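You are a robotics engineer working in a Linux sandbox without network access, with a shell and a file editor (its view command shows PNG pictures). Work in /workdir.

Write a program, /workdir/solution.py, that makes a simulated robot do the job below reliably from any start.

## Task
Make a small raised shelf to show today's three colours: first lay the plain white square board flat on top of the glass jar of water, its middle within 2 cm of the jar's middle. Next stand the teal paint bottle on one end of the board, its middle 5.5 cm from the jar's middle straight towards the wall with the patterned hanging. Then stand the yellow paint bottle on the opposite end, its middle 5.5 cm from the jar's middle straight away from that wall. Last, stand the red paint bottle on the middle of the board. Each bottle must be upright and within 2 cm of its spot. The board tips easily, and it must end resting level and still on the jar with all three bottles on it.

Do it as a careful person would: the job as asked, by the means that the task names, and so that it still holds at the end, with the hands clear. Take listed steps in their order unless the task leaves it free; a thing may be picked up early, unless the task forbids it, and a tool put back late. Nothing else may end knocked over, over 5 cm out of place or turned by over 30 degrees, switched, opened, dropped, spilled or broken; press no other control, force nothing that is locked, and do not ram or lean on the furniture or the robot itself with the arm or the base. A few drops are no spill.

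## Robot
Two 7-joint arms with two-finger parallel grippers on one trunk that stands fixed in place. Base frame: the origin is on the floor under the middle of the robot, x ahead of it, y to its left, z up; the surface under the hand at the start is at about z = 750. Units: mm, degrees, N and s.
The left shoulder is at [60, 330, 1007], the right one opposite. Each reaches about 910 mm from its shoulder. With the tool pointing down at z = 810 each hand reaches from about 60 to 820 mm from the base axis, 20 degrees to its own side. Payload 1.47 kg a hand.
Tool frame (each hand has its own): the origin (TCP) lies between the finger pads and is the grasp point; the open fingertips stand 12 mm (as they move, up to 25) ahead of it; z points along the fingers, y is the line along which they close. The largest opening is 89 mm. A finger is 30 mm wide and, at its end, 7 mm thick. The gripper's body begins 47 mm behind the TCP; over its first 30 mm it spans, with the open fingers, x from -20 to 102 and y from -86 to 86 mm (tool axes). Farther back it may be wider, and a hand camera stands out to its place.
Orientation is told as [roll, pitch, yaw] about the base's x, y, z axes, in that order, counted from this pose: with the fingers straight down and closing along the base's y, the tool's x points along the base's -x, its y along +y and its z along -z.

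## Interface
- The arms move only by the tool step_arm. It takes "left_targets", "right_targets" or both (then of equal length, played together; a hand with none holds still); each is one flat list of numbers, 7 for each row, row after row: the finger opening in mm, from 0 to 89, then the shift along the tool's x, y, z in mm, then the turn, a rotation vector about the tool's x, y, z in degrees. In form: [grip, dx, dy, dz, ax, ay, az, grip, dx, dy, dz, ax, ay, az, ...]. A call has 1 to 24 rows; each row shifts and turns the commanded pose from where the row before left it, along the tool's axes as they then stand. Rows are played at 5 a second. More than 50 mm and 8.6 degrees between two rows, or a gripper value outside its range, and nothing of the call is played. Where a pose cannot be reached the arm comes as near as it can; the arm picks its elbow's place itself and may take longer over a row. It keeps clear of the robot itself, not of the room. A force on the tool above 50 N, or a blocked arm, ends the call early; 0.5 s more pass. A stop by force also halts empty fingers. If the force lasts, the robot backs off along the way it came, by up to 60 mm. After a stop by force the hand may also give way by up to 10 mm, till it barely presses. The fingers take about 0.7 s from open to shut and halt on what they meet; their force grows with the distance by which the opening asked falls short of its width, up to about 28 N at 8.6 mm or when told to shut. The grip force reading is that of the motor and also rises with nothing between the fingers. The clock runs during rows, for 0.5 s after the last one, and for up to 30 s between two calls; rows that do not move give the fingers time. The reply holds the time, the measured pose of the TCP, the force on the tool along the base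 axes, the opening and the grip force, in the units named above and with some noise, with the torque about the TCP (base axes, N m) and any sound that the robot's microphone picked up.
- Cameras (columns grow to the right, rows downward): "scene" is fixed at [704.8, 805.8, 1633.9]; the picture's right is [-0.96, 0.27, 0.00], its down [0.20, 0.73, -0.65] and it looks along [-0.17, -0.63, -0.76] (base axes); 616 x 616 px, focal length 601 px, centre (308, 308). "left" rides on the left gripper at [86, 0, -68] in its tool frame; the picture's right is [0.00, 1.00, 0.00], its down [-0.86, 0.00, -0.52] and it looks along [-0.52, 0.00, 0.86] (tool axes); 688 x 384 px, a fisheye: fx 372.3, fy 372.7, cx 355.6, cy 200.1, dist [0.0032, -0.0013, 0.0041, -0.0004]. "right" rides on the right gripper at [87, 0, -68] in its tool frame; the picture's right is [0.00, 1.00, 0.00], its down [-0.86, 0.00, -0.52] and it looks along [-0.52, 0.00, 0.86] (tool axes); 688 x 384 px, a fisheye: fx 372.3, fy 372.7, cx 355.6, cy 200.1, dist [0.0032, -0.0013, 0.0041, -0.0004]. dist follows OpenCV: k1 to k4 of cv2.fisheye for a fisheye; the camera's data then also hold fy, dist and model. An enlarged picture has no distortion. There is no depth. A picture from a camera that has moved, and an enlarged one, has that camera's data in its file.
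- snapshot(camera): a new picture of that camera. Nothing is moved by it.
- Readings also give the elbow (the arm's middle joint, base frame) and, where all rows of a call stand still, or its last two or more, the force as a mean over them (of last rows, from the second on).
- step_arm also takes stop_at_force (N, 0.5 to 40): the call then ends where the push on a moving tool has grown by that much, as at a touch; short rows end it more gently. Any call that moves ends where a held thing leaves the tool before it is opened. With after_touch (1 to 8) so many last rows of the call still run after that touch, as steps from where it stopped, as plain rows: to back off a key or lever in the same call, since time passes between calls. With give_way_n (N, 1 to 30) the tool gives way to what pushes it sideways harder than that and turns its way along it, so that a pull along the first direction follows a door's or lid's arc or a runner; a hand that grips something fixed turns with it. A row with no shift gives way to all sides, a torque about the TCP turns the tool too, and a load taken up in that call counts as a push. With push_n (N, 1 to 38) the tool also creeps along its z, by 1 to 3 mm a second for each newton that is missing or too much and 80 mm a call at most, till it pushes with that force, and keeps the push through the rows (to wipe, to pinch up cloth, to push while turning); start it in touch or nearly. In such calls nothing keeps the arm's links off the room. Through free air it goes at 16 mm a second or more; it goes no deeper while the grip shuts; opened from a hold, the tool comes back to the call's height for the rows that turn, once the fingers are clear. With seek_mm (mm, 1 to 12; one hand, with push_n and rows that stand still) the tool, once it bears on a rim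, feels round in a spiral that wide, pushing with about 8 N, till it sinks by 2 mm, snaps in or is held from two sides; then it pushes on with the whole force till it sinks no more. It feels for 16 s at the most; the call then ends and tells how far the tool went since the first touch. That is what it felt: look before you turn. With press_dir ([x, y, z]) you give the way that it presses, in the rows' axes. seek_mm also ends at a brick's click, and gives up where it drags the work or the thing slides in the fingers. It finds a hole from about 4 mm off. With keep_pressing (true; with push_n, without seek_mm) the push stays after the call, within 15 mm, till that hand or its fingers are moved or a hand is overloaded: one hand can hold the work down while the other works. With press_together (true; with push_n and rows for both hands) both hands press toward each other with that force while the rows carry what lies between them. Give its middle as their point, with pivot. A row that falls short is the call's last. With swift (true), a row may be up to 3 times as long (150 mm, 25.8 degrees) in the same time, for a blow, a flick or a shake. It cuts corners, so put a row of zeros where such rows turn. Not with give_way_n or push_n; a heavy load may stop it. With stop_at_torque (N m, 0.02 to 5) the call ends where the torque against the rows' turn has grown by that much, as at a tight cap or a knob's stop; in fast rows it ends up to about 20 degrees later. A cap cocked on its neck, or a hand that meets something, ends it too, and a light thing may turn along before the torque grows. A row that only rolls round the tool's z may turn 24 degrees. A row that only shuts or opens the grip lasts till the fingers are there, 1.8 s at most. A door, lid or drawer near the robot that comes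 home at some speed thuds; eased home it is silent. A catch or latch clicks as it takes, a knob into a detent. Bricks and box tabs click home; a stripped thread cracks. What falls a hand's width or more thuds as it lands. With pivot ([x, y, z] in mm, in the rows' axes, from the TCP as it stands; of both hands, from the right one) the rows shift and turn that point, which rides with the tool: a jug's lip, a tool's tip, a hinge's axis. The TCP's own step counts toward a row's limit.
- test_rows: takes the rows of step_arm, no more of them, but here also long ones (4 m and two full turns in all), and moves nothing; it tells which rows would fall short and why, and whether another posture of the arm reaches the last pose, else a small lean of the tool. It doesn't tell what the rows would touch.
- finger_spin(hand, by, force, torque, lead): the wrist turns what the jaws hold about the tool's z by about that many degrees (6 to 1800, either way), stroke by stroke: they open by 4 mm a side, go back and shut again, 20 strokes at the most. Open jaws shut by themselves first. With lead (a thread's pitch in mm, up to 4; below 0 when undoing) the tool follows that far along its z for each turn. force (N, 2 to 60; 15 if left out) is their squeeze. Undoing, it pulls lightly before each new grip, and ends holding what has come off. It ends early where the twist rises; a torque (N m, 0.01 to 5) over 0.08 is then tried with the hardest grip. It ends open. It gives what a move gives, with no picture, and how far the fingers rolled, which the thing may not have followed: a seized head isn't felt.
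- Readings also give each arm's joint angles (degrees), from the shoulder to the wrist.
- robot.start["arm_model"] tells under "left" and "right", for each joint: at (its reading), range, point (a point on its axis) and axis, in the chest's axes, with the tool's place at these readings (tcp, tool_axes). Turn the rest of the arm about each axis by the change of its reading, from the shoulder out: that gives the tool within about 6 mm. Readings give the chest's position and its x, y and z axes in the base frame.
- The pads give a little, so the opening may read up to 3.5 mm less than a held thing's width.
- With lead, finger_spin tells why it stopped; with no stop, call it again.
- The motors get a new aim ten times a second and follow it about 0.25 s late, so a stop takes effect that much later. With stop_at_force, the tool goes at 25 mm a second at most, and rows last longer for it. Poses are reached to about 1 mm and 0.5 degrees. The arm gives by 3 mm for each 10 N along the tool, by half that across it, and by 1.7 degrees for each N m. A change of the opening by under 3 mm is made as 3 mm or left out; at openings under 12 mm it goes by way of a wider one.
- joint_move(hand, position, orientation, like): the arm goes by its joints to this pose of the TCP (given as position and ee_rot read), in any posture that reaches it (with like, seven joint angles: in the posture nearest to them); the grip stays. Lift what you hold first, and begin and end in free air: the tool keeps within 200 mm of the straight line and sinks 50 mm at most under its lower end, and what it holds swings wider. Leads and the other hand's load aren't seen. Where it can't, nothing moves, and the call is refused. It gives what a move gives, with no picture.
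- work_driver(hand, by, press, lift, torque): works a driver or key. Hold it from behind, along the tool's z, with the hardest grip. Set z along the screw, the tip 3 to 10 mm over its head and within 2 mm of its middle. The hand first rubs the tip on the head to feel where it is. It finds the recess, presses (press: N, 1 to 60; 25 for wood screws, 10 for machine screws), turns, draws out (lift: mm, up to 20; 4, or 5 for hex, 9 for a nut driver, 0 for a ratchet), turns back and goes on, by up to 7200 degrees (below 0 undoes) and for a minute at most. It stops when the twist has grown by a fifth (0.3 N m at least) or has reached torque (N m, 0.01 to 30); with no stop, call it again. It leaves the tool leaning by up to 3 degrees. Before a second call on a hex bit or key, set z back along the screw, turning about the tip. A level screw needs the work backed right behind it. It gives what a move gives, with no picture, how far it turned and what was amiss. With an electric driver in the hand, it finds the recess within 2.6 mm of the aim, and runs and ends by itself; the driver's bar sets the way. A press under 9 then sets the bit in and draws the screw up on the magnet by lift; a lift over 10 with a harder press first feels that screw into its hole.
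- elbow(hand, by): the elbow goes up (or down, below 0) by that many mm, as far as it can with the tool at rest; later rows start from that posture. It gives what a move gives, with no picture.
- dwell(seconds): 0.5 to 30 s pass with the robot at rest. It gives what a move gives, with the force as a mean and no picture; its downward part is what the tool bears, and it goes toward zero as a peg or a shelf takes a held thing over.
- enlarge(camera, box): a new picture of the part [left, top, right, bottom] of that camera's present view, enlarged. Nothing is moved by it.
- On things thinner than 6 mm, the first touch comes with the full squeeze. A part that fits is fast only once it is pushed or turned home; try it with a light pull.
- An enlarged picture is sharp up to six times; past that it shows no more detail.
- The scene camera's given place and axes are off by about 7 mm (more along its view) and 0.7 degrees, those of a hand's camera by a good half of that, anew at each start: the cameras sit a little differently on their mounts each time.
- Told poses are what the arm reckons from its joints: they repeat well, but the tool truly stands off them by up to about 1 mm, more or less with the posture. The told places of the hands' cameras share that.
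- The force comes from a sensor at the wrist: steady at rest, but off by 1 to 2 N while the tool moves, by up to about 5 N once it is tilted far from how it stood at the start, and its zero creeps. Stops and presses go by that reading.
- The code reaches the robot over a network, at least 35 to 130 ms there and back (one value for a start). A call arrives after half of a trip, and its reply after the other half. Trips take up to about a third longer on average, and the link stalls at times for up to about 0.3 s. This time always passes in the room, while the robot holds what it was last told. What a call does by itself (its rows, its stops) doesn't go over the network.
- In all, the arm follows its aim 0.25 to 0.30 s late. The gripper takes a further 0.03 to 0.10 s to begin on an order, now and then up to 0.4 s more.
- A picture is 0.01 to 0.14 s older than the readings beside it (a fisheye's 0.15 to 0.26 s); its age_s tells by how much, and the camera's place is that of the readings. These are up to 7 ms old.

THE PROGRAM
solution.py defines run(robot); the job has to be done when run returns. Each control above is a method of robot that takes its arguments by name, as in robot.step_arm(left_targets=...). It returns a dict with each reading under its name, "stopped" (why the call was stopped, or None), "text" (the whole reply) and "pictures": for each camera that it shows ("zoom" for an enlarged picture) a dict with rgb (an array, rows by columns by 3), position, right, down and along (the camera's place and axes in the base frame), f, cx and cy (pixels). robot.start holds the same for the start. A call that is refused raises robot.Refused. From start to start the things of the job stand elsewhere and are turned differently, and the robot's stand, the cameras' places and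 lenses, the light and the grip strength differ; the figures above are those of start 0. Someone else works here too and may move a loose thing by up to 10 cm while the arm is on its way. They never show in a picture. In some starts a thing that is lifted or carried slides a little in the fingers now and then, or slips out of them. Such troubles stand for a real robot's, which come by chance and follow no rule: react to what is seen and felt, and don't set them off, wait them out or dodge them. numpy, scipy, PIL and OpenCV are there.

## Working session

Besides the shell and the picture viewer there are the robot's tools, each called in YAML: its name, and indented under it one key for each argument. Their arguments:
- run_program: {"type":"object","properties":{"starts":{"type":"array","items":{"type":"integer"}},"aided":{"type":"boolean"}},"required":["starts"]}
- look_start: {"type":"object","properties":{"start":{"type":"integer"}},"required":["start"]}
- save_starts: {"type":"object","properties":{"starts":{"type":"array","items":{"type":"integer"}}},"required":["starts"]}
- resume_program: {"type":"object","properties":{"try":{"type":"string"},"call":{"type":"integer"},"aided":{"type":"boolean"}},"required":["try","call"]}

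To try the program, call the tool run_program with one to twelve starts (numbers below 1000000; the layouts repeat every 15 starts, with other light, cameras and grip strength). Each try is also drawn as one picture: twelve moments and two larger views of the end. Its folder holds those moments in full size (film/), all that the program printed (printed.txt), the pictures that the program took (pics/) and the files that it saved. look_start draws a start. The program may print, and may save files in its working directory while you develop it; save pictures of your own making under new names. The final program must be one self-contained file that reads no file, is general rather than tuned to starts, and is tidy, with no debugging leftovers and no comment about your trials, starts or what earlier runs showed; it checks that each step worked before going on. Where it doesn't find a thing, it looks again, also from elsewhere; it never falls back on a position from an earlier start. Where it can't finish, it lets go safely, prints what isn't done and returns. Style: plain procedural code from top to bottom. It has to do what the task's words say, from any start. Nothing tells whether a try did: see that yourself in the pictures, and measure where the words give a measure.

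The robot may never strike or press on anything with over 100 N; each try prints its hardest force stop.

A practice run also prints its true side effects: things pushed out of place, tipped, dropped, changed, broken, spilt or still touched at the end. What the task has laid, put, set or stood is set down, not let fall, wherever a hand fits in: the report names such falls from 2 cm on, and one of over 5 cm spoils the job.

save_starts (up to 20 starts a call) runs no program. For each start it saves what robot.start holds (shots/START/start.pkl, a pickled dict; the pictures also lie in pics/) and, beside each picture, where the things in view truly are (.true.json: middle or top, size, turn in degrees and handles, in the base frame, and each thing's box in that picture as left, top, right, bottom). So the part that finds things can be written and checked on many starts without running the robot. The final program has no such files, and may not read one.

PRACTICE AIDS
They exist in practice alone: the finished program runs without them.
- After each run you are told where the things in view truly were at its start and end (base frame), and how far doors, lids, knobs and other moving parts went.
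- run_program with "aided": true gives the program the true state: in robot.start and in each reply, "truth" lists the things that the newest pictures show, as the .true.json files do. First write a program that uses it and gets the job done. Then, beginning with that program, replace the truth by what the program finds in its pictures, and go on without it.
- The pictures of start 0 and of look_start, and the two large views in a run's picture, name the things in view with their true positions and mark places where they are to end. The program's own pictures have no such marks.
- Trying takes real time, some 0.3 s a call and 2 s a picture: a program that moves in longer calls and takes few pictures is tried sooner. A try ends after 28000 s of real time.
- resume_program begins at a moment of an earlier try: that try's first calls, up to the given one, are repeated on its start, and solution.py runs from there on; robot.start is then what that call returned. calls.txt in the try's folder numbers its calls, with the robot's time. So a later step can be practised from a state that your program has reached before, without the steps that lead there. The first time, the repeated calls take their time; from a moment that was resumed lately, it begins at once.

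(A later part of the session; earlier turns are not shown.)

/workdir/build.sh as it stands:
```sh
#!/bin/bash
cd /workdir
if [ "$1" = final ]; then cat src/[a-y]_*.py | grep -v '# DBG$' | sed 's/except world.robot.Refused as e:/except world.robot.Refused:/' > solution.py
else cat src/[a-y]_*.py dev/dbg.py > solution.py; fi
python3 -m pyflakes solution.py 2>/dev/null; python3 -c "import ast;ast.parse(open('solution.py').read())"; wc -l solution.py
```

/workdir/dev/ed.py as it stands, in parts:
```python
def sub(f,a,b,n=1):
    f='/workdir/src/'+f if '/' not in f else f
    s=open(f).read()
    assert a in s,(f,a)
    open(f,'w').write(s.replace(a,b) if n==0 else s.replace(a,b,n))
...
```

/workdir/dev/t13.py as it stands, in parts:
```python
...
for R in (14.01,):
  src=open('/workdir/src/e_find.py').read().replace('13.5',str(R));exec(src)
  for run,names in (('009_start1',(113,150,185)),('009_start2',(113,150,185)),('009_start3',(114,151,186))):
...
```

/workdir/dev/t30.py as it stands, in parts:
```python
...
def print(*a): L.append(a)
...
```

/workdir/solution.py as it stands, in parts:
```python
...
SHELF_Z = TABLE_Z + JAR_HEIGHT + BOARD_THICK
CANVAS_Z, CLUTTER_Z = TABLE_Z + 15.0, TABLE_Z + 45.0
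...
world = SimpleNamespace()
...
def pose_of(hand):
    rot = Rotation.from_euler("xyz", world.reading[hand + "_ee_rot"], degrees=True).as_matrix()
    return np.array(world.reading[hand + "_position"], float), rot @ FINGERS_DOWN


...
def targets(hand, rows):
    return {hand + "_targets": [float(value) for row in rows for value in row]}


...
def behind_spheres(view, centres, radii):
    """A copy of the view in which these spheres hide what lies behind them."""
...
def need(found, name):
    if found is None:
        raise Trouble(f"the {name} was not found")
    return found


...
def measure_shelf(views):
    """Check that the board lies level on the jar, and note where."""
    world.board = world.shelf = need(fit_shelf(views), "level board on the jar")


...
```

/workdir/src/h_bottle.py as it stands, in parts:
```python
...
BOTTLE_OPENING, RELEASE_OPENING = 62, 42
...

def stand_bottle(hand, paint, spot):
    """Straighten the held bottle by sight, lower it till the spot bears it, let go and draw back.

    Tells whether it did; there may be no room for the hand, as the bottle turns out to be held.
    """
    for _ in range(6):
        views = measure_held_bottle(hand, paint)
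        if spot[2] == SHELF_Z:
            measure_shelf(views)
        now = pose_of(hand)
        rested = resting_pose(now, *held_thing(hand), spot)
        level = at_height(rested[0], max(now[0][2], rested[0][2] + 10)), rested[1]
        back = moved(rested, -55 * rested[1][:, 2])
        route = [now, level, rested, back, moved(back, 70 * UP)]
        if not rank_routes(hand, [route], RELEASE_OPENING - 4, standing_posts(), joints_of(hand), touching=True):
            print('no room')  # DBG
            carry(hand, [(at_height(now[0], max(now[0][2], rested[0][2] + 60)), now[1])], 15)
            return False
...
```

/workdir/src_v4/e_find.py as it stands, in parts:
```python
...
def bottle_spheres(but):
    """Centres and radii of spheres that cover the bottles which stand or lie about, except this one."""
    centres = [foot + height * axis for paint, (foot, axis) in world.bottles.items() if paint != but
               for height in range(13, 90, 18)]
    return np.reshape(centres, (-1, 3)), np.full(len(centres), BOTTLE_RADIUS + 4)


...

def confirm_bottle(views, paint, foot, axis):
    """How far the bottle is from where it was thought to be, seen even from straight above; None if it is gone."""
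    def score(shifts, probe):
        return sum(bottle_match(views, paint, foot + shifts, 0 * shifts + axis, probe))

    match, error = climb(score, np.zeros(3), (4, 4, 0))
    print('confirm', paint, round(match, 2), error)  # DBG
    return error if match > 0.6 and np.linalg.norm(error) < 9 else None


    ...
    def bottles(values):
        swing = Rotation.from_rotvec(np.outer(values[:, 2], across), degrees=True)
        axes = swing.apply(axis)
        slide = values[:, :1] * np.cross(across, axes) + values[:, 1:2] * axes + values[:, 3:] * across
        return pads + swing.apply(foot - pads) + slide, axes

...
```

```bash
cd /workdir && python3 - <<'E'
exec(open('/workdir/dev/ed.py').read())
sub('e_find.py','def confirm_bottle(views, paint, foot, axis):','def confirm_bottle(views, paint, foot, axis, least=0.6, leeway=9):')
sub('e_find.py','return error if match > 0.6 and np.linalg.norm(error) < 9 else None','return error if match > least and np.linalg.norm(error) < leeway else None')
sub('h_bottle.py','''def stand_bottle(hand, paint, spot):''','''def check_row(views):
    """Check that the board lies level on the jar and that the bottles which were stood on it are still there."""
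    measure_shelf(views)
    for paint, (foot, axis) in world.bottles.items():
        if foot[2] > CLUTTER_Z:
            unhidden = [behind_spheres(view, *bottle_spheres(paint)) for view in views]
            need(confirm_bottle(unhidden, paint, foot, axis, 0.45, 15), f"{paint} bottle on the board")


def stand_bottle(hand, paint, spot):''')
sub('h_bottle.py','''        if spot[2] == SHELF_Z:
            measure_shelf(views)
        now = pose_of(hand)''','''        if spot[2] == SHELF_Z:
            check_row(views)
        now = pose_of(hand)''')
E
cat > dev/noroom.py <<'E'

# practice only: refuse the first set-down of yellow and red after they have been lowered
_rr=rank_routes;_sb=stand_bottle;_NR={'done':set(),'on':None,'n':0}
def stand_bottle(hand,paint,spot):
    _NR['on']=paint if spot[2]==SHELF_Z and paint!='teal' and paint not in _NR['done'] else None;_NR['n']=0
    try: return _sb(hand,paint,spot)
    finally: _NR['on']=None
def rank_routes(hand,routes,opening,*a,**k):
    if _NR['on'] and opening==RELEASE_OPENING-4:
        _NR['n']+=1
        if _NR['n']==2:
            _NR['done'].add(_NR['on']);print('FORCED no room',_NR['on']);return []
    return _rr(hand,routes,opening,*a,**k)
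E
./build.sh && cat dev/noroom.py >> solution.py && python3 -c "import ast;ast.parse(open('solution.py').read())"
```

```text
1905 solution.py
```

run_program:
  starts: [11209,19,8,42]
  aided: true

```text
start 11209: the program ran to its end; ended at 528 s after 271 calls; force stops 0; side effects: none; picture: runs/021_start11209/film.png
truly, at the start (base frame, mm): practice canvas board middle [706.0, 172.0, 752.0], turned -16.0 degrees; rinse jar middle [744.0, -32.0, 796.0], turned -135.0 degrees; teal paint bottle middle [749.0, -365.0, 793.0], turned 143.0 degrees; yellow paint bottle middle [727.0, -432.0, 793.0], turned -178.0 degrees; red paint bottle middle [653.0, -359.0, 793.0], turned 111.0 degrees; red paint flip lid middle [653.0, -359.0, 845.0], turned to -0.0 degrees (shut 0.0, open 150.0); red paint bottle cap middle [653.0, -359.0, 832.0], turned 111.0 degrees; orange-tipped pen middle [620.0, -349.0, 755.0], turned 119.0 degrees; rose window painting middle [556.0, -459.0, 758.0], turned -138.0 degrees; orange-tipped pen cap middle [648.0, -397.0, 755.0], turned 119.0 degrees; teal paint flip lid middle [748.0, -365.0, 845.0], turned to -0.0 degrees (shut 0.0, open 150.0); yellow paint flip lid middle [727.0, -432.0, 845.0], turned to -0.0 degrees (shut 0.0, open 150.0); teal paint bottle cap middle [749.0, -365.0, 832.0], turned 143.0 degrees; yellow paint bottle cap middle [727.0, -432.0, 832.0], turned -178.0 degrees; butterfly painting middle [696.0, -205.0, 758.0], turned -135.0 degrees; blue-tipped pen cap middle [794.0, -295.0, 755.0], turned 60.0 degrees
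truly, at the end (base frame, mm): practice canvas board middle [741.0, -29.0, 844.0], turned -20.0 degrees; rinse jar middle [744.0, -32.0, 796.0], turned -135.0 degrees; teal paint bottle middle [781.0, -66.0, 889.0], turned -142.0 degrees; yellow paint bottle middle [705.0, 7.0, 889.0], turned 107.0 degrees; red paint bottle middle [743.0, -30.0, 889.0], turned 94.0 degrees; rubber stamp middle [403.0, -728.0, 913.0], turned -125.0 degrees; rose window painting middle [556.0, -459.0, 758.0], turned -138.0 degrees; mount-board title card middle [301.0, -795.0, 881.0], turned -139.0 degrees; orange-tipped pen middle [620.0, -349.0, 755.0], turned 119.0 degrees; orange-tipped pen cap middle [648.0, -397.0, 755.0], turned 119.0 degrees
truly, parts that move: red paint flip lid turns from 0 (shut) to 150 (open) degrees: -0 at the start, -0 to 0.2 on the way, -0 at the end; teal paint flip lid turns from 0 (shut) to 150 (open) degrees: -0 at the start, -0 to -0 on the way, -0 at the end; yellow paint flip lid turns from 0 (shut) to 150 (open) degrees: -0 at the start, -0 to -0 on the way, -0 at the end; tool drawer slides from 0 (shut) to 300 (open) mm: 0 at the start, 0 to 0 on the way, 0 at the end; wheel head turns from 0 (shut) to 360 (open) degrees: -0 at the start, -0 to -0 on the way, -0 at the end
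FORCED no room yellow
FORCED no room red
The shelf stands.

start 19: the program ran to its end; ended at 443 s after 229 calls; force stops 0; side effects: none; picture: runs/021_start19/film.png
truly, at the start (base frame, mm): practice canvas board middle [706.0, 172.0, 752.0], turned -16.0 degrees; rinse jar middle [744.0, -32.0, 796.0], turned -135.0 degrees; teal paint bottle middle [749.0, -365.0, 793.0], turned 143.0 degrees; yellow paint bottle middle [727.0, -432.0, 793.0], turned -178.0 degrees; red paint bottle middle [653.0, -359.0, 793.0], turned 111.0 degrees; red paint flip lid middle [653.0, -359.0, 845.0], turned to -0.0 degrees (shut 0.0, open 150.0); red paint bottle cap middle [653.0, -359.0, 832.0], turned 111.0 degrees; orange-tipped pen middle [620.0, -349.0, 755.0], turned 119.0 degrees; rose window painting middle [556.0, -459.0, 758.0], turned -138.0 degrees; orange-tipped pen cap middle [648.0, -397.0, 755.0], turned 119.0 degrees; teal paint flip lid middle [748.0, -365.0, 845.0], turned to -0.0 degrees (shut 0.0, open 150.0); butterfly painting middle [696.0, -205.0, 758.0], turned -135.0 degrees; yellow paint flip lid middle [727.0, -432.0, 845.0], turned to -0.0 degrees (shut 0.0, open 150.0); teal paint bottle cap middle [749.0, -365.0, 832.0], turned 143.0 degrees; yellow paint bottle cap middle [727.0, -432.0, 832.0], turned -178.0 degrees
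truly, at the end (base frame, mm): practice canvas board middle [739.0, -30.0, 844.0], turned -19.0 degrees; rinse jar middle [744.0, -32.0, 796.0], turned -135.0 degrees; teal paint bottle middle [779.0, -67.0, 889.0], turned -142.0 degrees; yellow paint bottle middle [704.0, 7.0, 889.0], turned 107.0 degrees; red paint bottle middle [742.0, -28.0, 889.0], turned 110.0 degrees; rubber stamp middle [403.0, -728.0, 913.0], turned -125.0 degrees; rose window painting middle [556.0, -459.0, 758.0], turned -138.0 degrees; mount-board title card middle [301.0, -795.0, 881.0], turned -139.0 degrees; orange-tipped pen middle [620.0, -349.0, 755.0], turned 119.0 degrees; orange-tipped pen cap middle [648.0, -397.0, 755.0], turned 119.0 degrees
truly, parts that move: red paint flip lid turns from 0 (shut) to 150 (open) degrees: -0 at the start, -0 to 0.3 on the way, 0 at the end; teal paint flip lid turns from 0 (shut) to 150 (open) degrees: -0 at the start, -0 to -0 on the way, -0 at the end; yellow paint flip lid turns from 0 (shut) to 150 (open) degrees: -0 at the start, -0 to -0 on the way, -0 at the end; tool drawer slides from 0 (shut) to 300 (open) mm: 0 at the start, 0 to 0 on the way, 0 at the end; wheel head turns from 0 (shut) to 360 (open) degrees: -0 at the start, -0 to -0 on the way, -0 at the end
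FORCED no room yellow
FORCED no room red
The shelf stands.

start 8: the program ran to its end; ended at 437 s after 228 calls; force stops 0; side effects: none; picture: runs/021_start8/film.png
truly, at the start (base frame, mm): practice canvas board middle [323.0, 304.0, 752.0], turned 5.0 degrees; rinse jar middle [521.0, -10.0, 796.0], turned -90.0 degrees; teal paint bottle middle [837.0, -329.0, 793.0], turned -172.0 degrees; yellow paint bottle middle [869.0, -392.0, 793.0], turned -133.0 degrees; red paint bottle middle [765.0, -393.0, 793.0], turned 156.0 degrees; wheel head middle [635.0, 320.0, 789.0], turned to -0.0 degrees (shut 0.0, open 360.0); banding wheel middle [635.0, 320.0, 765.0], turned -90.0 degrees; butterfly painting middle [687.0, -253.0, 758.0], turned -90.0 degrees; red paint flip lid middle [765.0, -392.0, 845.0], turned to -0.0 degrees (shut 0.0, open 150.0); red paint bottle cap middle [765.0, -393.0, 832.0], turned 156.0 degrees; orange-tipped pen middle [735.0, -409.0, 755.0], turned 164.0 degrees; teal paint flip lid middle [837.0, -329.0, 845.0], turned to -0.0 degrees (shut 0.0, open 150.0); teal paint bottle cap middle [837.0, -329.0, 832.0], turned -172.0 degrees; black-tipped pen cap middle [756.0, 348.0, 755.0], turned 84.0 degrees; sponge middle [810.0, 270.0, 766.0]; orange-tipped pen cap middle [789.0, -423.0, 755.0], turned 164.0 degrees
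truly, at the end (base frame, mm): practice canvas board middle [518.0, -12.0, 844.0], turned 4.0 degrees; rinse jar middle [521.0, -10.0, 796.0], turned -90.0 degrees; teal paint bottle middle [568.0, -12.0, 889.0], turned 127.0 degrees; yellow paint bottle middle [464.0, -11.0, 889.0], turned -172.0 degrees; red paint bottle middle [518.0, -12.0, 889.0], turned -148.0 degrees; half-done ring painting middle [430.0, 510.0, 752.0], turned -90.0 degrees; wheel head middle [635.0, 320.0, 789.0], turned to -0.0 degrees (shut 0.0, open 360.0); yellow paint flip lid middle [464.0, -11.0, 942.0], turned to -0.0 degrees (shut 0.0, open 150.0); banding wheel middle [635.0, 320.0, 765.0], turned -90.0 degrees
truly, parts that move: wheel head turns from 0 (shut) to 360 (open) degrees: -0 at the start, -0 to -0 on the way, -0 at the end; red paint flip lid turns from 0 (shut) to 150 (open) degrees: -0 at the start, -0 to -0 on the way, -0 at the end; teal paint flip lid turns from 0 (shut) to 150 (open) degrees: -0 at the start, -0 to -0 on the way, -0 at the end; yellow paint flip lid turns from 0 (shut) to 150 (open) degrees: -0 at the start, -0 to -0 on the way, -0 at the end; gesso pump slides from 0 (shut) to 13 (open) mm: -0 at the start, -0 to -0 on the way, -0 at the end
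FORCED no room yellow
FORCED no room red
The shelf stands.

start 42: the program ran to its end; ended at 447 s after 224 calls; force stops 0; side effects: none; picture: runs/021_start42/film.png
truly, at the start (base frame, mm): practice canvas board middle [914.0, 308.0, 752.0], turned -137.0 degrees; rinse jar middle [692.0, 195.0, 796.0], turned -135.0 degrees; teal paint bottle middle [819.0, -365.0, 793.0], turned 143.0 degrees; yellow paint bottle middle [798.0, -432.0, 793.0], turned -178.0 degrees; red paint bottle middle [723.0, -359.0, 793.0], turned 111.0 degrees; red paint flip lid middle [724.0, -359.0, 845.0], turned to -0.0 degrees (shut 0.0, open 150.0); red paint bottle cap middle [723.0, -359.0, 832.0], turned 111.0 degrees; orange-tipped pen middle [690.0, -349.0, 755.0], turned 119.0 degrees; butterfly painting middle [767.0, -205.0, 758.0], turned -135.0 degrees; rose window painting middle [627.0, -459.0, 758.0], turned -138.0 degrees
truly, at the end (base frame, mm): practice canvas board middle [688.0, 197.0, 844.0], turned -177.0 degrees; rinse jar middle [692.0, 195.0, 796.0], turned -135.0 degrees; teal paint bottle middle [726.0, 157.0, 889.0], turned -139.0 degrees; yellow paint bottle middle [654.0, 232.0, 889.0], turned 167.0 degrees; red paint bottle middle [691.0, 195.0, 889.0], turned 125.0 degrees; rubber stamp middle [474.0, -728.0, 913.0], turned -125.0 degrees; yellow paint flip lid middle [654.0, 232.0, 942.0], turned to -0.0 degrees (shut 0.0, open 150.0); yellow paint bottle cap middle [654.0, 232.0, 929.0], turned 167.0 degrees; mount-board title card middle [371.0, -795.0, 881.0], turned -139.0 degrees; rose window painting middle [627.0, -459.0, 758.0], turned -138.0 degrees; red paint flip lid middle [691.0, 195.0,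 942.0], turned to -0.0 degrees (shut 0.0, open 150.0); red paint bottle cap middle [691.0, 195.0, 929.0], turned 125.0 degrees
truly, parts that move: red paint flip lid turns from 0 (shut) to 150 (open) degrees: -0 at the start, -0 to 0.1 on the way, -0 at the end; teal paint flip lid turns from 0 (shut) to 150 (open) degrees: -0 at the start, -0 to -0 on the way, -0 at the end; yellow paint flip lid turns from 0 (shut) to 150 (open) degrees: -0 at the start, -0 to -0 on the way, -0 at the end; tool drawer slides from 0 (shut) to 300 (open) mm: 0 at the start, 0 to 0 on the way, 0 at the end; wheel head turns from 0 (shut) to 360 (open) degrees: -0 at the start, -0 to -0 on the way, -0 at the end
FORCED no room yellow
FORCED no room red
The shelf stands.
```

```bash
cd /workdir && for r in runs/021_*; do echo "#### $r"; grep -v '^enter\|jar?' $r/log.txt | grep -n '^==\|truth\|FORCED\|no room\|Trying\|carry\|STOP\|SOUND\|plan' | cut -c1-170; done
```

```text
#### runs/021_start11209
9:== board 50.9
21:   truth board [707.0, 172.0, 752.0] -> [620.0, 269.0, 752.0] tilt 0 call 61
25:== board 113.7
31:   truth board [620.0, 269.0, 752.0] -> [740.0, -32.0, 905.0] tilt 0 call 78
37:   truth board [740.0, -32.0, 905.0] -> [741.0, -29.0, 844.0] tilt 0 call 84
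44:== teal 168.0
45:plan teal right 54 25 4.6 [779.4 -67.8 846. ]
51:carry 0.9 [779.4 -67.8 846. ]
52:   truth teal [749.0, -365.0, 793.0] -> [780.0, -67.0, 962.0] tilt 0 call 112
57:   truth teal [780.0, -67.0, 962.0] -> [779.0, -67.0, 898.0] tilt 0 call 117
63:   truth teal [779.0, -67.0, 898.0] -> [781.0, -66.0, 889.0] tilt 0 call 127
68:== yellow 232.8
69:plan yellow right 54 40 3.7 [705.9   5.7 846. ]
75:carry 0.8 [705.9   5.7 846. ]
76:   truth yellow [727.0, -432.0, 793.0] -> [706.0, 7.0, 1059.0] tilt 1 call 145
82:   truth yellow [706.0, 7.0, 1059.0] -> [706.0, 5.0, 899.0] tilt 1 call 150
88:FORCED no room yellow
89:no room
90:carry 6.8 [705.9   5.7 846. ]
91:   truth yellow [706.0, 5.0, 899.0] -> [707.0, 6.0, 961.0] tilt 0 call 159
97:   truth yellow [707.0, 6.0, 961.0] -> [706.0, 6.0, 898.0] tilt 1 call 164
105:   truth yellow [706.0, 6.0, 898.0] -> [705.0, 7.0, 889.0] tilt 0 call 175
111:== red 325.1
112:plan red right 94 55 8.3 [742.7 -31.1 846. ]
118:carry 3.7 [742.7 -31.1 846. ]
119:   truth red [653.0, -359.0, 793.0] -> [744.0, -30.0, 1020.0] tilt 2 call 193
126:   truth red [744.0, -30.0, 1020.0] -> [742.0, -29.0, 899.0] tilt 3 call 198
133:FORCED no room red
134:no room
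135:carry 10.1 [742.7 -31.1 846. ]
136:   truth red [742.0, -29.0, 899.0] -> [742.0, -29.0, 1020.0] tilt 2 call 207
143:   truth red [742.0, -29.0, 1020.0] -> [742.0, -29.0, 898.0] tilt 3 call 212
150:no room
151:carry 10.9 [520.8 108.9 750. ]
152:   truth red [742.0, -29.0, 898.0] -> [519.0, 110.0, 1021.0] tilt 3 call 221
156:   truth red [519.0, 110.0, 1021.0] -> [522.0, 111.0, 804.0] tilt 3 call 225
161:   truth red [522.0, 111.0, 804.0] -> [520.0, 113.0, 793.0] tilt 0 call 235
165:== red 458.6
166:plan red left 94 40 5.9 [742.7 -31.1 846. ]
172:carry 1.6 [742.7 -31.1 846. ]
173:   truth red [520.0, 113.0, 793.0] -> [743.0, -30.0, 1018.0] tilt 2 call 254
180:   truth red [743.0, -30.0, 1018.0] -> [742.0, -31.0, 898.0] tilt 2 call 259
188:   truth red [742.0, -31.0, 898.0] -> [743.0, -30.0, 889.0] tilt 0 call 269
#### runs/021_start19
9:== board 51.6
22:   truth board [706.0, 172.0, 752.0] -> [657.0, 308.0, 752.0] tilt 0 call 61
26:== board 116.0
32:== board 128.0
38:   truth board [657.0, 308.0, 752.0] -> [739.0, -24.0, 905.0] tilt 0 call 84
44:   truth board [739.0, -24.0, 905.0] -> [739.0, -30.0, 844.0] tilt 0 call 90
51:== teal 181.1
52:plan teal right 54 25 4.6 [777.5 -67.7 846. ]
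58:carry 0.8 [777.5 -67.7 846. ]
59:   truth teal [749.0, -365.0, 793.0] -> [778.0, -67.0, 961.0] tilt 0 call 118
64:   truth teal [778.0, -67.0, 961.0] -> [777.0, -68.0, 898.0] tilt 2 call 123
70:   truth teal [777.0, -68.0, 898.0] -> [779.0, -67.0, 889.0] tilt 0 call 133
75:== yellow 245.1
76:plan yellow right 54 40 3.7 [704.    5.9 846. ]
82:carry 0.8 [704.    5.9 846. ]
83:   truth yellow [727.0, -432.0, 793.0] -> [705.0, 6.0, 1059.0] tilt 0 call 151
89:   truth yellow [705.0, 6.0, 1059.0] -> [704.0, 7.0, 899.0] tilt 1 call 156
95:FORCED no room yellow
96:no room
97:carry 6.8 [704.    5.9 846. ]
98:   truth yellow [704.0, 7.0, 899.0] -> [704.0, 5.0, 961.0] tilt 0 call 165
104:   truth yellow [704.0, 6.0, 961.0] -> [704.0, 6.0, 900.0] tilt 0 call 170
111:   truth yellow [704.0, 6.0, 900.0] -> [704.0, 7.0, 889.0] tilt 0 call 180
117:== red 339.1
118:plan red right 94 55 8.1 [740.8 -30.9 846. ]
124:carry 3.4 [740.8 -30.9 846. ]
125:   truth red [653.0, -359.0, 793.0] -> [741.0, -30.0, 1019.0] tilt 2 call 198
132:   truth red [741.0, -30.0, 1019.0] -> [741.0, -32.0, 899.0] tilt 2 call 203
139:FORCED no room red
140:no room
141:carry 9.8 [740.8 -30.9 846. ]
142:   truth red [741.0, -32.0, 899.0] -> [742.0, -30.0, 1021.0] tilt 2 call 212
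149:   truth red [742.0, -30.0, 1021.0] -> [741.0, -29.0, 898.0] tilt 2 call 217
157:   truth red [741.0, -29.0, 898.0] -> [742.0, -28.0, 889.0] tilt 0 call 227
#### runs/021_start42
9:== board 54.4
21:   truth board [914.0, 309.0, 752.0] -> [766.0, 348.0, 752.0] tilt 0 call 61
26:== board 119.8
32:   truth board [766.0, 348.0, 752.0] -> [689.0, 199.0, 905.0] tilt 1 call 78
38:   truth board [689.0, 199.0, 905.0] -> [688.0, 197.0, 844.0] tilt 0 call 84
45:== teal 173.9
46:plan teal right 62 40 7.1 [727.2 156.6 846. ]
52:carry 1.9 [727.2 156.6 846. ]
53:   truth teal [819.0, -365.0, 793.0] -> [727.0, 158.0, 940.0] tilt 2 call 112
58:   truth teal [727.0, 158.0, 940.0] -> [728.0, 157.0, 894.0] tilt 4 call 117
64:   truth teal [728.0, 157.0, 894.0] -> [727.0, 157.0, 889.0] tilt 0 call 127
69:== yellow 243.6
70:plan yellow right 62 55 6.1 [653.7 230.2 846. ]
76:carry 2.3 [653.7 230.2 846. ]
77:   truth yellow [798.0, -432.0, 793.0] -> [650.0, 231.0, 1048.0] tilt 1 call 145
83:   truth yellow [650.0, 231.0, 1048.0] -> [654.0, 230.0, 897.0] tilt 1 call 150
89:FORCED no room yellow
90:no room
91:carry 7.4 [653.7 230.2 846. ]
92:   truth yellow [654.0, 230.0, 897.0] -> [653.0, 230.0, 949.0] tilt 1 call 159
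98:   truth yellow [653.0, 230.0, 949.0] -> [654.0, 231.0, 898.0] tilt 0 call 164
106:   truth yellow [654.0, 231.0, 898.0] -> [654.0, 232.0, 889.0] tilt 0 call 175
112:== red 342.4
113:plan red right 94 55 11.1 [690.5 193.4 846. ]
119:carry 6.1 [690.5 193.4 846. ]
120:   truth red [723.0, -359.0, 793.0] -> [689.0, 193.0, 1021.0] tilt 0 call 193
127:   truth red [689.0, 193.0, 1021.0] -> [688.0, 193.0, 899.0] tilt 0 call 198
134:FORCED no room red
135:no room
136:carry 10.8 [690.5 193.4 846. ]
137:   truth red [688.0, 193.0, 899.0] -> [690.0, 194.0, 1020.0] tilt 2 call 207
144:   truth red [690.0, 194.0, 1020.0] -> [690.0, 195.0, 899.0] tilt 1 call 212
152:   truth red [690.0, 195.0, 899.0] -> [691.0, 195.0, 889.0] tilt 0 call 222
#### runs/021_start8
9:== board 53.3
21:   truth board [323.0, 304.0, 752.0] -> [308.0, -197.0, 752.0] tilt 0 call 64
26:== board 124.4
32:   truth board [308.0, -197.0, 752.0] -> [516.0, -10.0, 905.0] tilt 1 call 81
38:   truth board [516.0, -10.0, 905.0] -> [518.0, -12.0, 844.0] tilt 0 call 87
45:== teal 176.5
46:plan teal right 54 25 4.6 [568.4 -12.9 846. ]
52:carry 0.8 [568.4 -12.9 846. ]
53:   truth teal [837.0, -329.0, 793.0] -> [569.0, -14.0, 961.0] tilt 0 call 114
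58:   truth teal [569.0, -14.0, 961.0] -> [568.0, -13.0, 898.0] tilt 0 call 119
64:   truth teal [568.0, -13.0, 897.0] -> [568.0, -12.0, 889.0] tilt 0 call 129
69:== yellow 237.4
70:plan yellow right 62 40 5.4 [464.4 -12.7 846. ]
76:carry 0.8 [464.4 -12.7 846. ]
77:   truth yellow [869.0, -392.0, 793.0] -> [466.0, -15.0, 1045.0] tilt 0 call 148
83:   truth yellow [466.0, -15.0, 1045.0] -> [465.0, -13.0, 894.0] tilt 4 call 153
89:FORCED no room yellow
90:no room
91:carry 6.8 [464.4 -12.7 846. ]
92:   truth yellow [465.0, -13.0, 894.0] -> [464.0, -13.0, 942.0] tilt 3 call 162
98:   truth yellow [464.0, -13.0, 942.0] -> [463.0, -12.0, 897.0] tilt 1 call 167
105:   truth yellow [463.0, -12.0, 897.0] -> [464.0, -11.0, 889.0] tilt 0 call 177
111:== red 323.1
112:plan red right 62 25 5.1 [516.4 -12.8 846. ]
118:carry 2.3 [516.4 -12.8 846. ]
119:   truth red [765.0, -393.0, 793.0] -> [518.0, -12.0, 1042.0] tilt 1 call 196
126:   truth red [518.0, -12.0, 1042.0] -> [516.0, -13.0, 898.0] tilt 0 call 201
133:FORCED no room red
134:no room
135:carry 8.3 [516.4 -12.8 846. ]
136:   truth red [516.0, -13.0, 898.0] -> [519.0, -12.0, 1043.0] tilt 1 call 210
143:   truth red [519.0, -12.0, 1043.0] -> [516.0, -12.0, 898.0] tilt 0 call 215
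151:   truth red [516.0, -12.0, 898.0] -> [518.0, -12.0, 889.0] tilt 0 call 225
```

```bash
cd /workdir && cp -r src src_v5 && ./build.sh final && cp solution.py dev/final_v5.py && md5sum solution.py && awk 'length>120{print FILENAME": "FNR": "length}' solution.py; grep -n 'DBG\|dbg\|open(\|pickle\|truth' solution.py; grep -n 'print(' solution.py; python3 - <<'E'
import ast,re
s=open('/workdir/solution.py').read();t=ast.parse(s)
names=[n.name for n in t.body if isinstance(n,(ast.FunctionDef,ast.ClassDef))]
for n in t.body:
    if isinstance(n,ast.Assign):
        for x in ast.walk(n.targets[0]):
            if isinstance(x,ast.Name): names.append(x.id)
print('unused',[n for n in names if len(re.findall(r'\b'+n+r'\b',s))<2])
E
```

```text
1819 solution.py
2269aae3be3a9de48075bd9ceee4ce75  solution.py
1137:            print(f"Looking again: {trouble}.")
1786:            print(f"While putting down: {trouble}.")
1813:                print(f"Trying again: {trouble}.")
1818:        print(f"Giving up: {trouble}.")
1819:    print("Not done: " + ", ".join(steps_left()) + "." if steps_left() else "The shelf stands.")
unused ['run']
```

run_program:
  starts: [20104,21215,22326,23437,24548,25659,26770,27881]

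```text
start 20104: the program ran to its end; ended at 503 s after 256 calls; force stops 0; side effects: none; picture: runs/022_start20104/film.png
truly, at the start (base frame, mm): practice canvas board middle [706.0, 172.0, 752.0], turned -16.0 degrees; rinse jar middle [744.0, -32.0, 796.0], turned -135.0 degrees; teal paint bottle middle [749.0, -365.0, 793.0], turned 143.0 degrees; yellow paint bottle middle [727.0, -432.0, 793.0], turned -178.0 degrees; red paint bottle middle [653.0, -359.0, 793.0], turned 111.0 degrees; red paint flip lid middle [653.0, -359.0, 845.0], turned to -0.0 degrees (shut 0.0, open 150.0); red paint bottle cap middle [653.0, -359.0, 832.0], turned 111.0 degrees; rose window painting middle [556.0, -459.0, 758.0], turned -138.0 degrees; orange-tipped pen middle [620.0, -349.0, 755.0], turned 119.0 degrees; orange-tipped pen cap middle [648.0, -397.0, 755.0], turned 119.0 degrees; yellow paint flip lid middle [727.0, -432.0, 845.0], turned to -0.0 degrees (shut 0.0, open 150.0); teal paint flip lid middle [748.0, -365.0, 845.0], turned to -0.0 degrees (shut 0.0, open 150.0); yellow paint bottle cap middle [727.0, -432.0, 832.0], turned -178.0 degrees; teal paint bottle cap middle [749.0, -365.0, 832.0], turned 143.0 degrees; butterfly painting middle [696.0, -205.0, 758.0], turned -135.0 degrees; rubber stamp middle [403.0, -728.0, 913.0], turned -125.0 degrees
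truly, at the end (base frame, mm): practice canvas board middle [741.0, -31.0, 844.0], turned -16.0 degrees; rinse jar middle [744.0, -32.0, 796.0], turned -135.0 degrees; teal paint bottle middle [777.0, -69.0, 889.0], turned -142.0 degrees; yellow paint bottle middle [706.0, 8.0, 889.0], turned 161.0 degrees; red paint bottle middle [743.0, -29.0, 889.0], turned 54.0 degrees; rubber stamp middle [403.0, -728.0, 913.0], turned -125.0 degrees; rose window painting middle [556.0, -459.0, 758.0], turned -138.0 degrees; mount-board title card middle [301.0, -795.0, 881.0], turned -139.0 degrees; orange-tipped pen middle [620.0, -349.0, 755.0], turned 119.0 degrees; orange-tipped pen cap middle [648.0, -397.0, 755.0], turned 119.0 degrees
truly, parts that move: red paint flip lid turns from 0 (shut) to 150 (open) degrees: -0 at the start, -0 to -0 on the way, 0 at the end; yellow paint flip lid turns from 0 (shut) to 150 (open) degrees: -0 at the start, -0 to -0 on the way, -0 at the end; teal paint flip lid turns from 0 (shut) to 150 (open) degrees: -0 at the start, -0 to -0 on the way, -0 at the end; tool drawer slides from 0 (shut) to 300 (open) mm: 0 at the start, 0 to 0 on the way, 0 at the end; wheel head turns from 0 (shut) to 360 (open) degrees: -0 at the start, -0 to -0 on the way, -0 at the end
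Trying again: the yellow bottle slipped out of the fingers.
The shelf stands.

start 21215: the program ran to its end; ended at 446 s after 219 calls; force stops 0; side effects: none; picture: runs/022_start21215/film.png
truly, at the start (base frame, mm): practice canvas board middle [428.0, 342.0, 752.0], turned 38.0 degrees; rinse jar middle [600.0, 83.0, 796.0], turned -90.0 degrees; teal paint bottle middle [837.0, -329.0, 793.0], turned -172.0 degrees; yellow paint bottle middle [869.0, -392.0, 793.0], turned -133.0 degrees; red paint bottle middle [765.0, -393.0, 793.0], turned 156.0 degrees; wheel head middle [635.0, 320.0, 789.0], turned to -0.0 degrees (shut 0.0, open 360.0); banding wheel middle [635.0, 320.0, 765.0], turned -90.0 degrees; half-done ring painting middle [430.0, 510.0, 752.0], turned -90.0 degrees; black-tipped pen cap middle [756.0, 348.0, 755.0], turned 84.0 degrees; sponge middle [810.0, 270.0, 766.0]; butterfly painting middle [687.0, -253.0, 758.0], turned -90.0 degrees; black-tipped pen middle [760.0, 403.0, 755.0], turned 85.0 degrees
truly, at the end (base frame, mm): practice canvas board middle [595.0, 84.0, 844.0], turned 22.0 degrees; rinse jar middle [600.0, 83.0, 796.0], turned -90.0 degrees; teal paint bottle middle [649.0, 84.0, 889.0], turned -157.0 degrees; yellow paint bottle middle [543.0, 85.0, 889.0], turned -120.0 degrees; red paint bottle middle [596.0, 84.0, 889.0], turned -147.0 degrees; half-done ring painting middle [430.0, 510.0, 752.0], turned -90.0 degrees; yellow paint flip lid middle [543.0, 85.0, 942.0], turned to -0.0 degrees (shut 0.0, open 150.0); yellow paint bottle cap middle [543.0, 85.0, 929.0], turned -120.0 degrees; wheel head middle [635.0, 320.0, 789.0], turned to -0.0 degrees (shut 0.0, open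 360.0); red paint flip lid middle [596.0, 84.0, 942.0], turned to -0.0 degrees (shut 0.0, open 150.0); red paint bottle cap middle [596.0, 84.0, 929.0], turned -147.0 degrees; banding wheel middle [635.0, 320.0, 765.0], turned -90.0 degrees
truly, parts that move: wheel head turns from 0 (shut) to 360 (open) degrees: -0 at the start, -0 to -0 on the way, -0 at the end; gesso pump slides from 0 (shut) to 13 (open) mm: -0 at the start, -0 to -0 on the way, -0 at the end; red paint flip lid turns from 0 (shut) to 150 (open) degrees: -0 at the start, -0 to -0 on the way, -0 at the end; teal paint flip lid turns from 0 (shut) to 150 (open) degrees: -0 at the start, -0 to -0 on the way, -0 at the end; yellow paint flip lid turns from 0 (shut) to 150 (open) degrees: -0 at the start, -0 to -0 on the way, -0 at the end
The shelf stands.

start 22326: the program ran to its end; ended at 596 s after 317 calls; force stops 0; side effects: none; picture: runs/022_start22326/film.png
truly, at the start (base frame, mm): practice canvas board middle [716.0, 267.0, 752.0], turned 44.0 degrees; rinse jar middle [709.0, 7.0, 796.0], turned -135.0 degrees; teal paint bottle middle [784.0, -400.0, 793.0], turned 143.0 degrees; yellow paint bottle middle [762.0, -467.0, 793.0], turned -178.0 degrees; red paint bottle middle [688.0, -394.0, 793.0], turned 111.0 degrees; red paint flip lid middle [688.0, -394.0, 845.0], turned to -0.0 degrees (shut 0.0, open 150.0); red paint bottle cap middle [688.0, -394.0, 832.0], turned 111.0 degrees; orange-tipped pen middle [655.0, -384.0, 755.0], turned 119.0 degrees; rose window painting middle [591.0, -495.0, 758.0], turned -138.0 degrees; orange-tipped pen cap middle [683.0, -432.0, 755.0], turned 119.0 degrees; teal paint flip lid middle [784.0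, -400.0, 845.0], turned to -0.0 degrees (shut 0.0, open 150.0); yellow paint flip lid middle [762.0, -467.0, 845.0], turned to -0.0 degrees (shut 0.0, open 150.0); teal paint bottle cap middle [784.0, -400.0, 832.0], turned 143.0 degrees; yellow paint bottle cap middle [762.0, -467.0, 832.0], turned -178.0 degrees; butterfly painting middle [732.0, -240.0, 758.0], turned -135.0 degrees; short dotting tool middle [709.0, -596.0, 754.0], turned -17.0 degrees
truly, at the end (base frame, mm): practice canvas board middle [705.0, 10.0, 844.0], turned 17.0 degrees; rinse jar middle [709.0, 7.0, 796.0], turned -135.0 degrees; teal paint bottle middle [743.0, -26.0, 889.0], turned -110.0 degrees; yellow paint bottle middle [669.0, 49.0, 889.0], turned -158.0 degrees; red paint bottle middle [708.0, 12.0, 889.0], turned 93.0 degrees; rubber stamp middle [439.0, -764.0, 913.0], turned -125.0 degrees; rose window painting middle [591.0, -495.0, 758.0], turned -138.0 degrees; orange-tipped pen middle [640.0, -388.0, 755.0], turned 132.0 degrees
truly, parts that move: red paint flip lid turns from 0 (shut) to 150 (open) degrees: -0 at the start, -0 to -0 on the way, -0 at the end; teal paint flip lid turns from 0 (shut) to 150 (open) degrees: -0 at the start, -0 to -0 on the way, -0 at the end; yellow paint flip lid turns from 0 (shut) to 150 (open) degrees: -0 at the start, -0 to -0 on the way, -0 at the end; tool drawer slides from 0 (shut) to 300 (open) mm: 0 at the start, 0 to 0 on the way, 0 at the end; wheel head turns from 0 (shut) to 360 (open) degrees: -0 at the start, -0 to -0 on the way, -0 at the end
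Trying again: the teal bottle slipped out of the fingers.
Trying again: the red bottle slipped out of the fingers.
The shelf stands.

start 23437: the program ran to its end; ended at 384 s after 196 calls; force stops 0; side effects: none; picture: runs/022_start23437/film.png
truly, at the start (base frame, mm): practice canvas board middle [882.0, 342.0, 752.0], turned 66.0 degrees; rinse jar middle [527.0, 165.0, 796.0], turned -135.0 degrees; teal paint bottle middle [784.0, -330.0, 793.0], turned 143.0 degrees; yellow paint bottle middle [762.0, -397.0, 793.0], turned -178.0 degrees; red paint bottle middle [688.0, -324.0, 793.0], turned 111.0 degrees; red paint flip lid middle [688.0, -323.0, 845.0], turned to -0.0 degrees (shut 0.0, open 150.0); red paint bottle cap middle [688.0, -324.0, 832.0], turned 111.0 degrees; teal paint flip lid middle [784.0, -329.0, 845.0], turned to -0.0 degrees (shut 0.0, open 150.0); orange-tipped pen middle [655.0, -314.0, 755.0], turned 119.0 degrees; teal paint bottle cap middle [784.0, -330.0, 832.0], turned 143.0 degrees; butterfly painting middle [732.0, -170.0, 758.0], turned -135.0 degrees; yellow paint flip lid middle [762.0, -396.0, 845.0], turned to -0.0 degrees (shut 0.0, open 150.0); yellow paint bottle cap middle [762.0, -397.0, 832.0], turned -178.0 degrees; orange-tipped pen cap middle [683.0, -361.0, 755.0], turned 119.0 degrees; rose window painting middle [591.0, -424.0, 758.0], turned -138.0 degrees; blue-tipped pen cap middle [829.0, -260.0, 755.0], turned 60.0 degrees
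truly, at the end (base frame, mm): practice canvas board middle [523.0, 168.0, 844.0], turned 57.0 degrees; rinse jar middle [527.0, 165.0, 796.0], turned -135.0 degrees; teal paint bottle middle [559.0, 132.0, 889.0], turned -83.0 degrees; yellow paint bottle middle [486.0, 205.0, 889.0], turned 152.0 degrees; red paint bottle middle [521.0, 166.0, 889.0], turned -85.0 degrees; yellow paint flip lid middle [486.0, 205.0, 942.0], turned to -0.0 degrees (shut 0.0, open 150.0); yellow paint bottle cap middle [486.0, 205.0, 929.0], turned 152.0 degrees; red paint flip lid middle [520.0, 166.0, 942.0], turned to 0.0 degrees (shut 0.0, open 150.0); rubber stamp middle [439.0, -693.0, 913.0], turned -125.0 degrees; red paint bottle cap middle [521.0, 166.0, 929.0], turned -85.0 degrees; teal paint flip lid middle [559.0, 132.0, 942.0], turned to -0.0 degrees (shut 0.0, open 150.0); teal paint bottle cap middle [559.0, 132.0, 929.0], turned -83.0 degrees; mount-board title card middle [336.0, -760.0, 881.0], turned -139.0 degrees; rose window painting middle [591.0, -424.0, 758.0], turned -138.0 degrees
truly, parts that move: red paint flip lid turns from 0 (shut) to 150 (open) degrees: -0 at the start, -0 to -0 on the way, 0 at the end; teal paint flip lid turns from 0 (shut) to 150 (open) degrees: -0 at the start, -0 to -0 on the way, -0 at the end; yellow paint flip lid turns from 0 (shut) to 150 (open) degrees: -0 at the start, -0 to -0 on the way, -0 at the end; tool drawer slides from 0 (shut) to 300 (open) mm: 0 at the start, 0 to 0 on the way, 0 at the end; wheel head turns from 0 (shut) to 360 (open) degrees: -0 at the start, -0 to -0 on the way, -0 at the end
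The shelf stands.

start 24548: the program ran to its end; ended at 395 s after 200 calls; force stops 0; side effects: none; picture: runs/022_start24548/film.png
truly, at the start (base frame, mm): practice canvas board middle [323.0, 304.0, 752.0], turned 5.0 degrees; rinse jar middle [521.0, -10.0, 796.0], turned -90.0 degrees; teal paint bottle middle [837.0, -329.0, 793.0], turned -172.0 degrees; yellow paint bottle middle [869.0, -392.0, 793.0], turned -133.0 degrees; red paint bottle middle [765.0, -393.0, 793.0], turned 156.0 degrees; wheel head middle [635.0, 320.0, 789.0], turned to -0.0 degrees (shut 0.0, open 360.0); tool drawer middle [457.0, 180.0, 667.0], slid to 0.0 (shut 0.0, open 300.0); banding wheel middle [635.0, 320.0, 765.0], turned -90.0 degrees; half-done ring painting middle [430.0, 510.0, 752.0], turned -90.0 degrees; butterfly painting middle [687.0, -253.0, 758.0], turned -90.0 degrees
truly, at the end (base frame, mm): practice canvas board middle [516.0, -12.0, 844.0], turned 5.0 degrees; rinse jar middle [521.0, -10.0, 796.0], turned -90.0 degrees; teal paint bottle middle [567.0, -7.0, 889.0], turned 127.0 degrees; yellow paint bottle middle [464.0, -9.0, 889.0], turned -133.0 degrees; red paint bottle middle [518.0, -9.0, 889.0], turned -145.0 degrees; half-done ring painting middle [430.0, 510.0, 752.0], turned -90.0 degrees; wheel head middle [635.0, 320.0, 789.0], turned to -0.0 degrees (shut 0.0, open 360.0); banding wheel middle [635.0, 320.0, 765.0], turned -90.0 degrees
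truly, parts that move: wheel head turns from 0 (shut) to 360 (open) degrees: -0 at the start, -0 to -0 on the way, -0 at the end; tool drawer slides from 0 (shut) to 300 (open) mm: 0 at the start, 0 to 0 on the way, 0 at the end; gesso pump slides from 0 (shut) to 13 (open) mm: -0 at the start, -0 to -0 on the way, -0 at the end; red paint flip lid turns from 0 (shut) to 150 (open) degrees: -0 at the start, -0 to -0 on the way, -0 at the end; teal paint flip lid turns from 0 (shut) to 150 (open) degrees: -0 at the start, -0 to -0 on the way, -0 at the end; yellow paint flip lid turns from 0 (shut) to 150 (open) degrees: -0 at the start, -0 to -0 on the way, -0 at the end
The shelf stands.

start 25659: the program ran to its end; ended at 373 s after 198 calls; force stops 0; side effects: none; picture: runs/022_start25659/film.png
truly, at the start (base frame, mm): practice canvas board middle [449.0, 244.0, 752.0], turned 147.0 degrees; rinse jar middle [312.0, -159.0, 796.0], turned -90.0 degrees; teal paint bottle middle [837.0, -329.0, 793.0], turned -172.0 degrees; yellow paint bottle middle [869.0, -392.0, 793.0], turned -133.0 degrees; red paint bottle middle [765.0, -393.0, 793.0], turned 156.0 degrees; butterfly painting middle [687.0, -253.0, 758.0], turned -90.0 degrees
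truly, at the end (base frame, mm): practice canvas board middle [306.0, -159.0, 844.0], turned -161.0 degrees; rinse jar middle [312.0, -159.0, 796.0], turned -90.0 degrees; teal paint bottle middle [358.0, -159.0, 889.0], turned 90.0 degrees; yellow paint bottle middle [254.0, -157.0, 889.0], turned -172.0 degrees; red paint bottle middle [306.0, -155.0, 889.0], turned -147.0 degrees; teal paint flip lid middle [358.0, -159.0, 942.0], turned to -0.0 degrees (shut 0.0, open 150.0); teal paint bottle cap middle [358.0, -159.0, 929.0], turned 90.0 degrees; red paint flip lid middle [306.0, -155.0, 942.0], turned to -0.0 degrees (shut 0.0, open 150.0); red paint bottle cap middle [306.0, -155.0, 929.0], turned -147.0 degrees; yellow paint flip lid middle [254.0, -157.0, 942.0], turned to -0.0 degrees (shut 0.0, open 150.0); yellow paint bottle cap middle [254.0, -157.0, 929.0], turned -172.0 degrees; half-done ring painting middle [430.0, 510.0, 752.0], turned -90.0 degrees; wheel head middle [635.0, 320.0, 789.0], turned to -0.0 degrees (shut 0.0, open 360.0); banding wheel middle [635.0, 320.0, 765.0], turned -90.0 degrees
truly, parts that move: wheel head turns from 0 (shut) to 360 (open) degrees: -0 at the start, -0 to -0 on the way, -0 at the end; gesso pump slides from 0 (shut) to 13 (open) mm: -0 at the start, -0 to -0 on the way, -0 at the end; red paint flip lid turns from 0 (shut) to 150 (open) degrees: -0 at the start, -0 to 0.2 on the way, -0 at the end; teal paint flip lid turns from 0 (shut) to 150 (open) degrees: -0 at the start, -0 to -0 on the way, -0 at the end; yellow paint flip lid turns from 0 (shut) to 150 (open) degrees: -0 at the start, -0 to -0 on the way, -0 at the end
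The shelf stands.

start 26770: the program ran to its end; ended at 381 s after 195 calls; force stops 0; side effects: none; picture: runs/022_start26770/film.png
truly, at the start (base frame, mm): practice canvas board middle [317.0, 215.0, 752.0], turned -178.0 degrees; rinse jar middle [599.0, 120.0, 796.0], turned -90.0 degrees; teal paint bottle middle [837.0, -229.0, 793.0], turned -172.0 degrees; yellow paint bottle middle [869.0, -292.0, 793.0], turned -133.0 degrees; red paint bottle middle [765.0, -292.0, 793.0], turned 156.0 degrees; red paint flip lid middle [765.0, -292.0, 845.0], turned to -0.0 degrees (shut 0.0, open 150.0); red paint bottle cap middle [765.0, -292.0, 832.0], turned 156.0 degrees; butterfly painting middle [687.0, -153.0, 758.0], turned -90.0 degrees; orange-tipped pen middle [735.0, -309.0, 755.0], turned 164.0 degrees; wheel head middle [635.0, 420.0, 789.0], turned to -0.0 degrees (shut 0.0, open 360.0); teal paint flip lid middle [837.0, -229.0, 845.0], turned to -0.0 degrees (shut 0.0, open 150.0); teal paint bottle cap middle [837.0, -229.0, 832.0], turned -172.0 degrees; banding wheel middle [635.0, 420.0, 765.0], turned -90.0 degrees; orange-tipped pen cap middle [789.0, -323.0, 755.0], turned 164.0 degrees; long dotting tool middle [739.0, -11.0, 764.0], turned -83.0 degrees; rose window painting middle [768.0, -432.0, 758.0], turned -93.0 degrees
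truly, at the end (base frame, mm): practice canvas board middle [591.0, 124.0, 844.0], turned 144.0 degrees; rinse jar middle [599.0, 120.0, 796.0], turned -90.0 degrees; teal paint bottle middle [649.0, 121.0, 889.0], turned -171.0 degrees; yellow paint bottle middle [544.0, 122.0, 889.0], turned -104.0 degrees; red paint bottle middle [597.0, 122.0, 889.0], turned -160.0 degrees; yellow paint flip lid middle [544.0, 122.0, 942.0], turned to -0.0 degrees (shut 0.0, open 150.0); yellow paint bottle cap middle [544.0, 122.0, 929.0], turned -104.0 degrees; half-done ring painting middle [430.0, 610.0, 752.0], turned -90.0 degrees; wheel head middle [635.0, 420.0, 789.0], turned to -0.0 degrees (shut 0.0, open 360.0); red paint flip lid middle [597.0, 122.0, 942.0], turned to -0.0 degrees (shut 0.0, open 150.0); red paint bottle cap middle [597.0, 122.0, 929.0], turned -160.0 degrees; banding wheel middle [635.0, 420.0, 765.0], turned -90.0 degrees; teal paint flip lid middle [648.0, 121.0, 942.0], turned to -0.0 degrees (shut 0.0, open 150.0)
truly, parts that move: red paint flip lid turns from 0 (shut) to 150 (open) degrees: -0 at the start, -0 to -0 on the way, -0 at the end; wheel head turns from 0 (shut) to 360 (open) degrees: -0 at the start, -0 to -0 on the way, -0 at the end; teal paint flip lid turns from 0 (shut) to 150 (open) degrees: -0 at the start, -0 to -0 on the way, -0 at the end; yellow paint flip lid turns from 0 (shut) to 150 (open) degrees: -0 at the start, -0 to -0 on the way, -0 at the end
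The shelf stands.

start 27881: the program ran to its end; ended at 378 s after 198 calls; force stops 0; side effects: none; picture: runs/022_start27881/film.png
truly, at the start (base frame, mm): practice canvas board middle [931.0, 282.0, 752.0], turned 136.0 degrees; rinse jar middle [670.0, 3.0, 796.0], turned -135.0 degrees; teal paint bottle middle [819.0, -365.0, 793.0], turned 143.0 degrees; yellow paint bottle middle [798.0, -432.0, 793.0], turned -178.0 degrees; red paint bottle middle [723.0, -359.0, 793.0], turned 111.0 degrees; red paint flip lid middle [724.0, -359.0, 845.0], turned to -0.0 degrees (shut 0.0, open 150.0); red paint bottle cap middle [723.0, -359.0, 832.0], turned 111.0 degrees; orange-tipped pen middle [690.0, -349.0, 755.0], turned 119.0 degrees; rose window painting middle [627.0, -459.0, 758.0], turned -138.0 degrees
truly, at the end (base frame, mm): practice canvas board middle [666.0, 6.0, 844.0], turned 133.0 degrees; rinse jar middle [670.0, 3.0, 796.0], turned -135.0 degrees; teal paint bottle middle [705.0, -33.0, 889.0], turned -110.0 degrees; yellow paint bottle middle [631.0, 40.0, 889.0], turned -163.0 degrees; red paint bottle middle [669.0, 3.0, 889.0], turned 95.0 degrees; rubber stamp middle [474.0, -728.0, 913.0], turned -125.0 degrees; mount-board title card middle [371.0, -795.0, 881.0], turned -139.0 degrees; rose window painting middle [627.0, -459.0, 758.0], turned -138.0 degrees
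truly, parts that move: red paint flip lid turns from 0 (shut) to 150 (open) degrees: -0 at the start, -0 to -0 on the way, -0 at the end; teal paint flip lid turns from 0 (shut) to 150 (open) degrees: -0 at the start, -0 to -0 on the way, -0 at the end; yellow paint flip lid turns from 0 (shut) to 150 (open) degrees: -0 at the start, -0 to -0 on the way, -0 at the end; tool drawer slides from 0 (shut) to 300 (open) mm: 0 at the start, 0 to 0 on the way, 0 at the end; wheel head turns from 0 (shut) to 360 (open) degrees: -0 at the start, -0 to -0 on the way, -0 at the end
The shelf stands.
```

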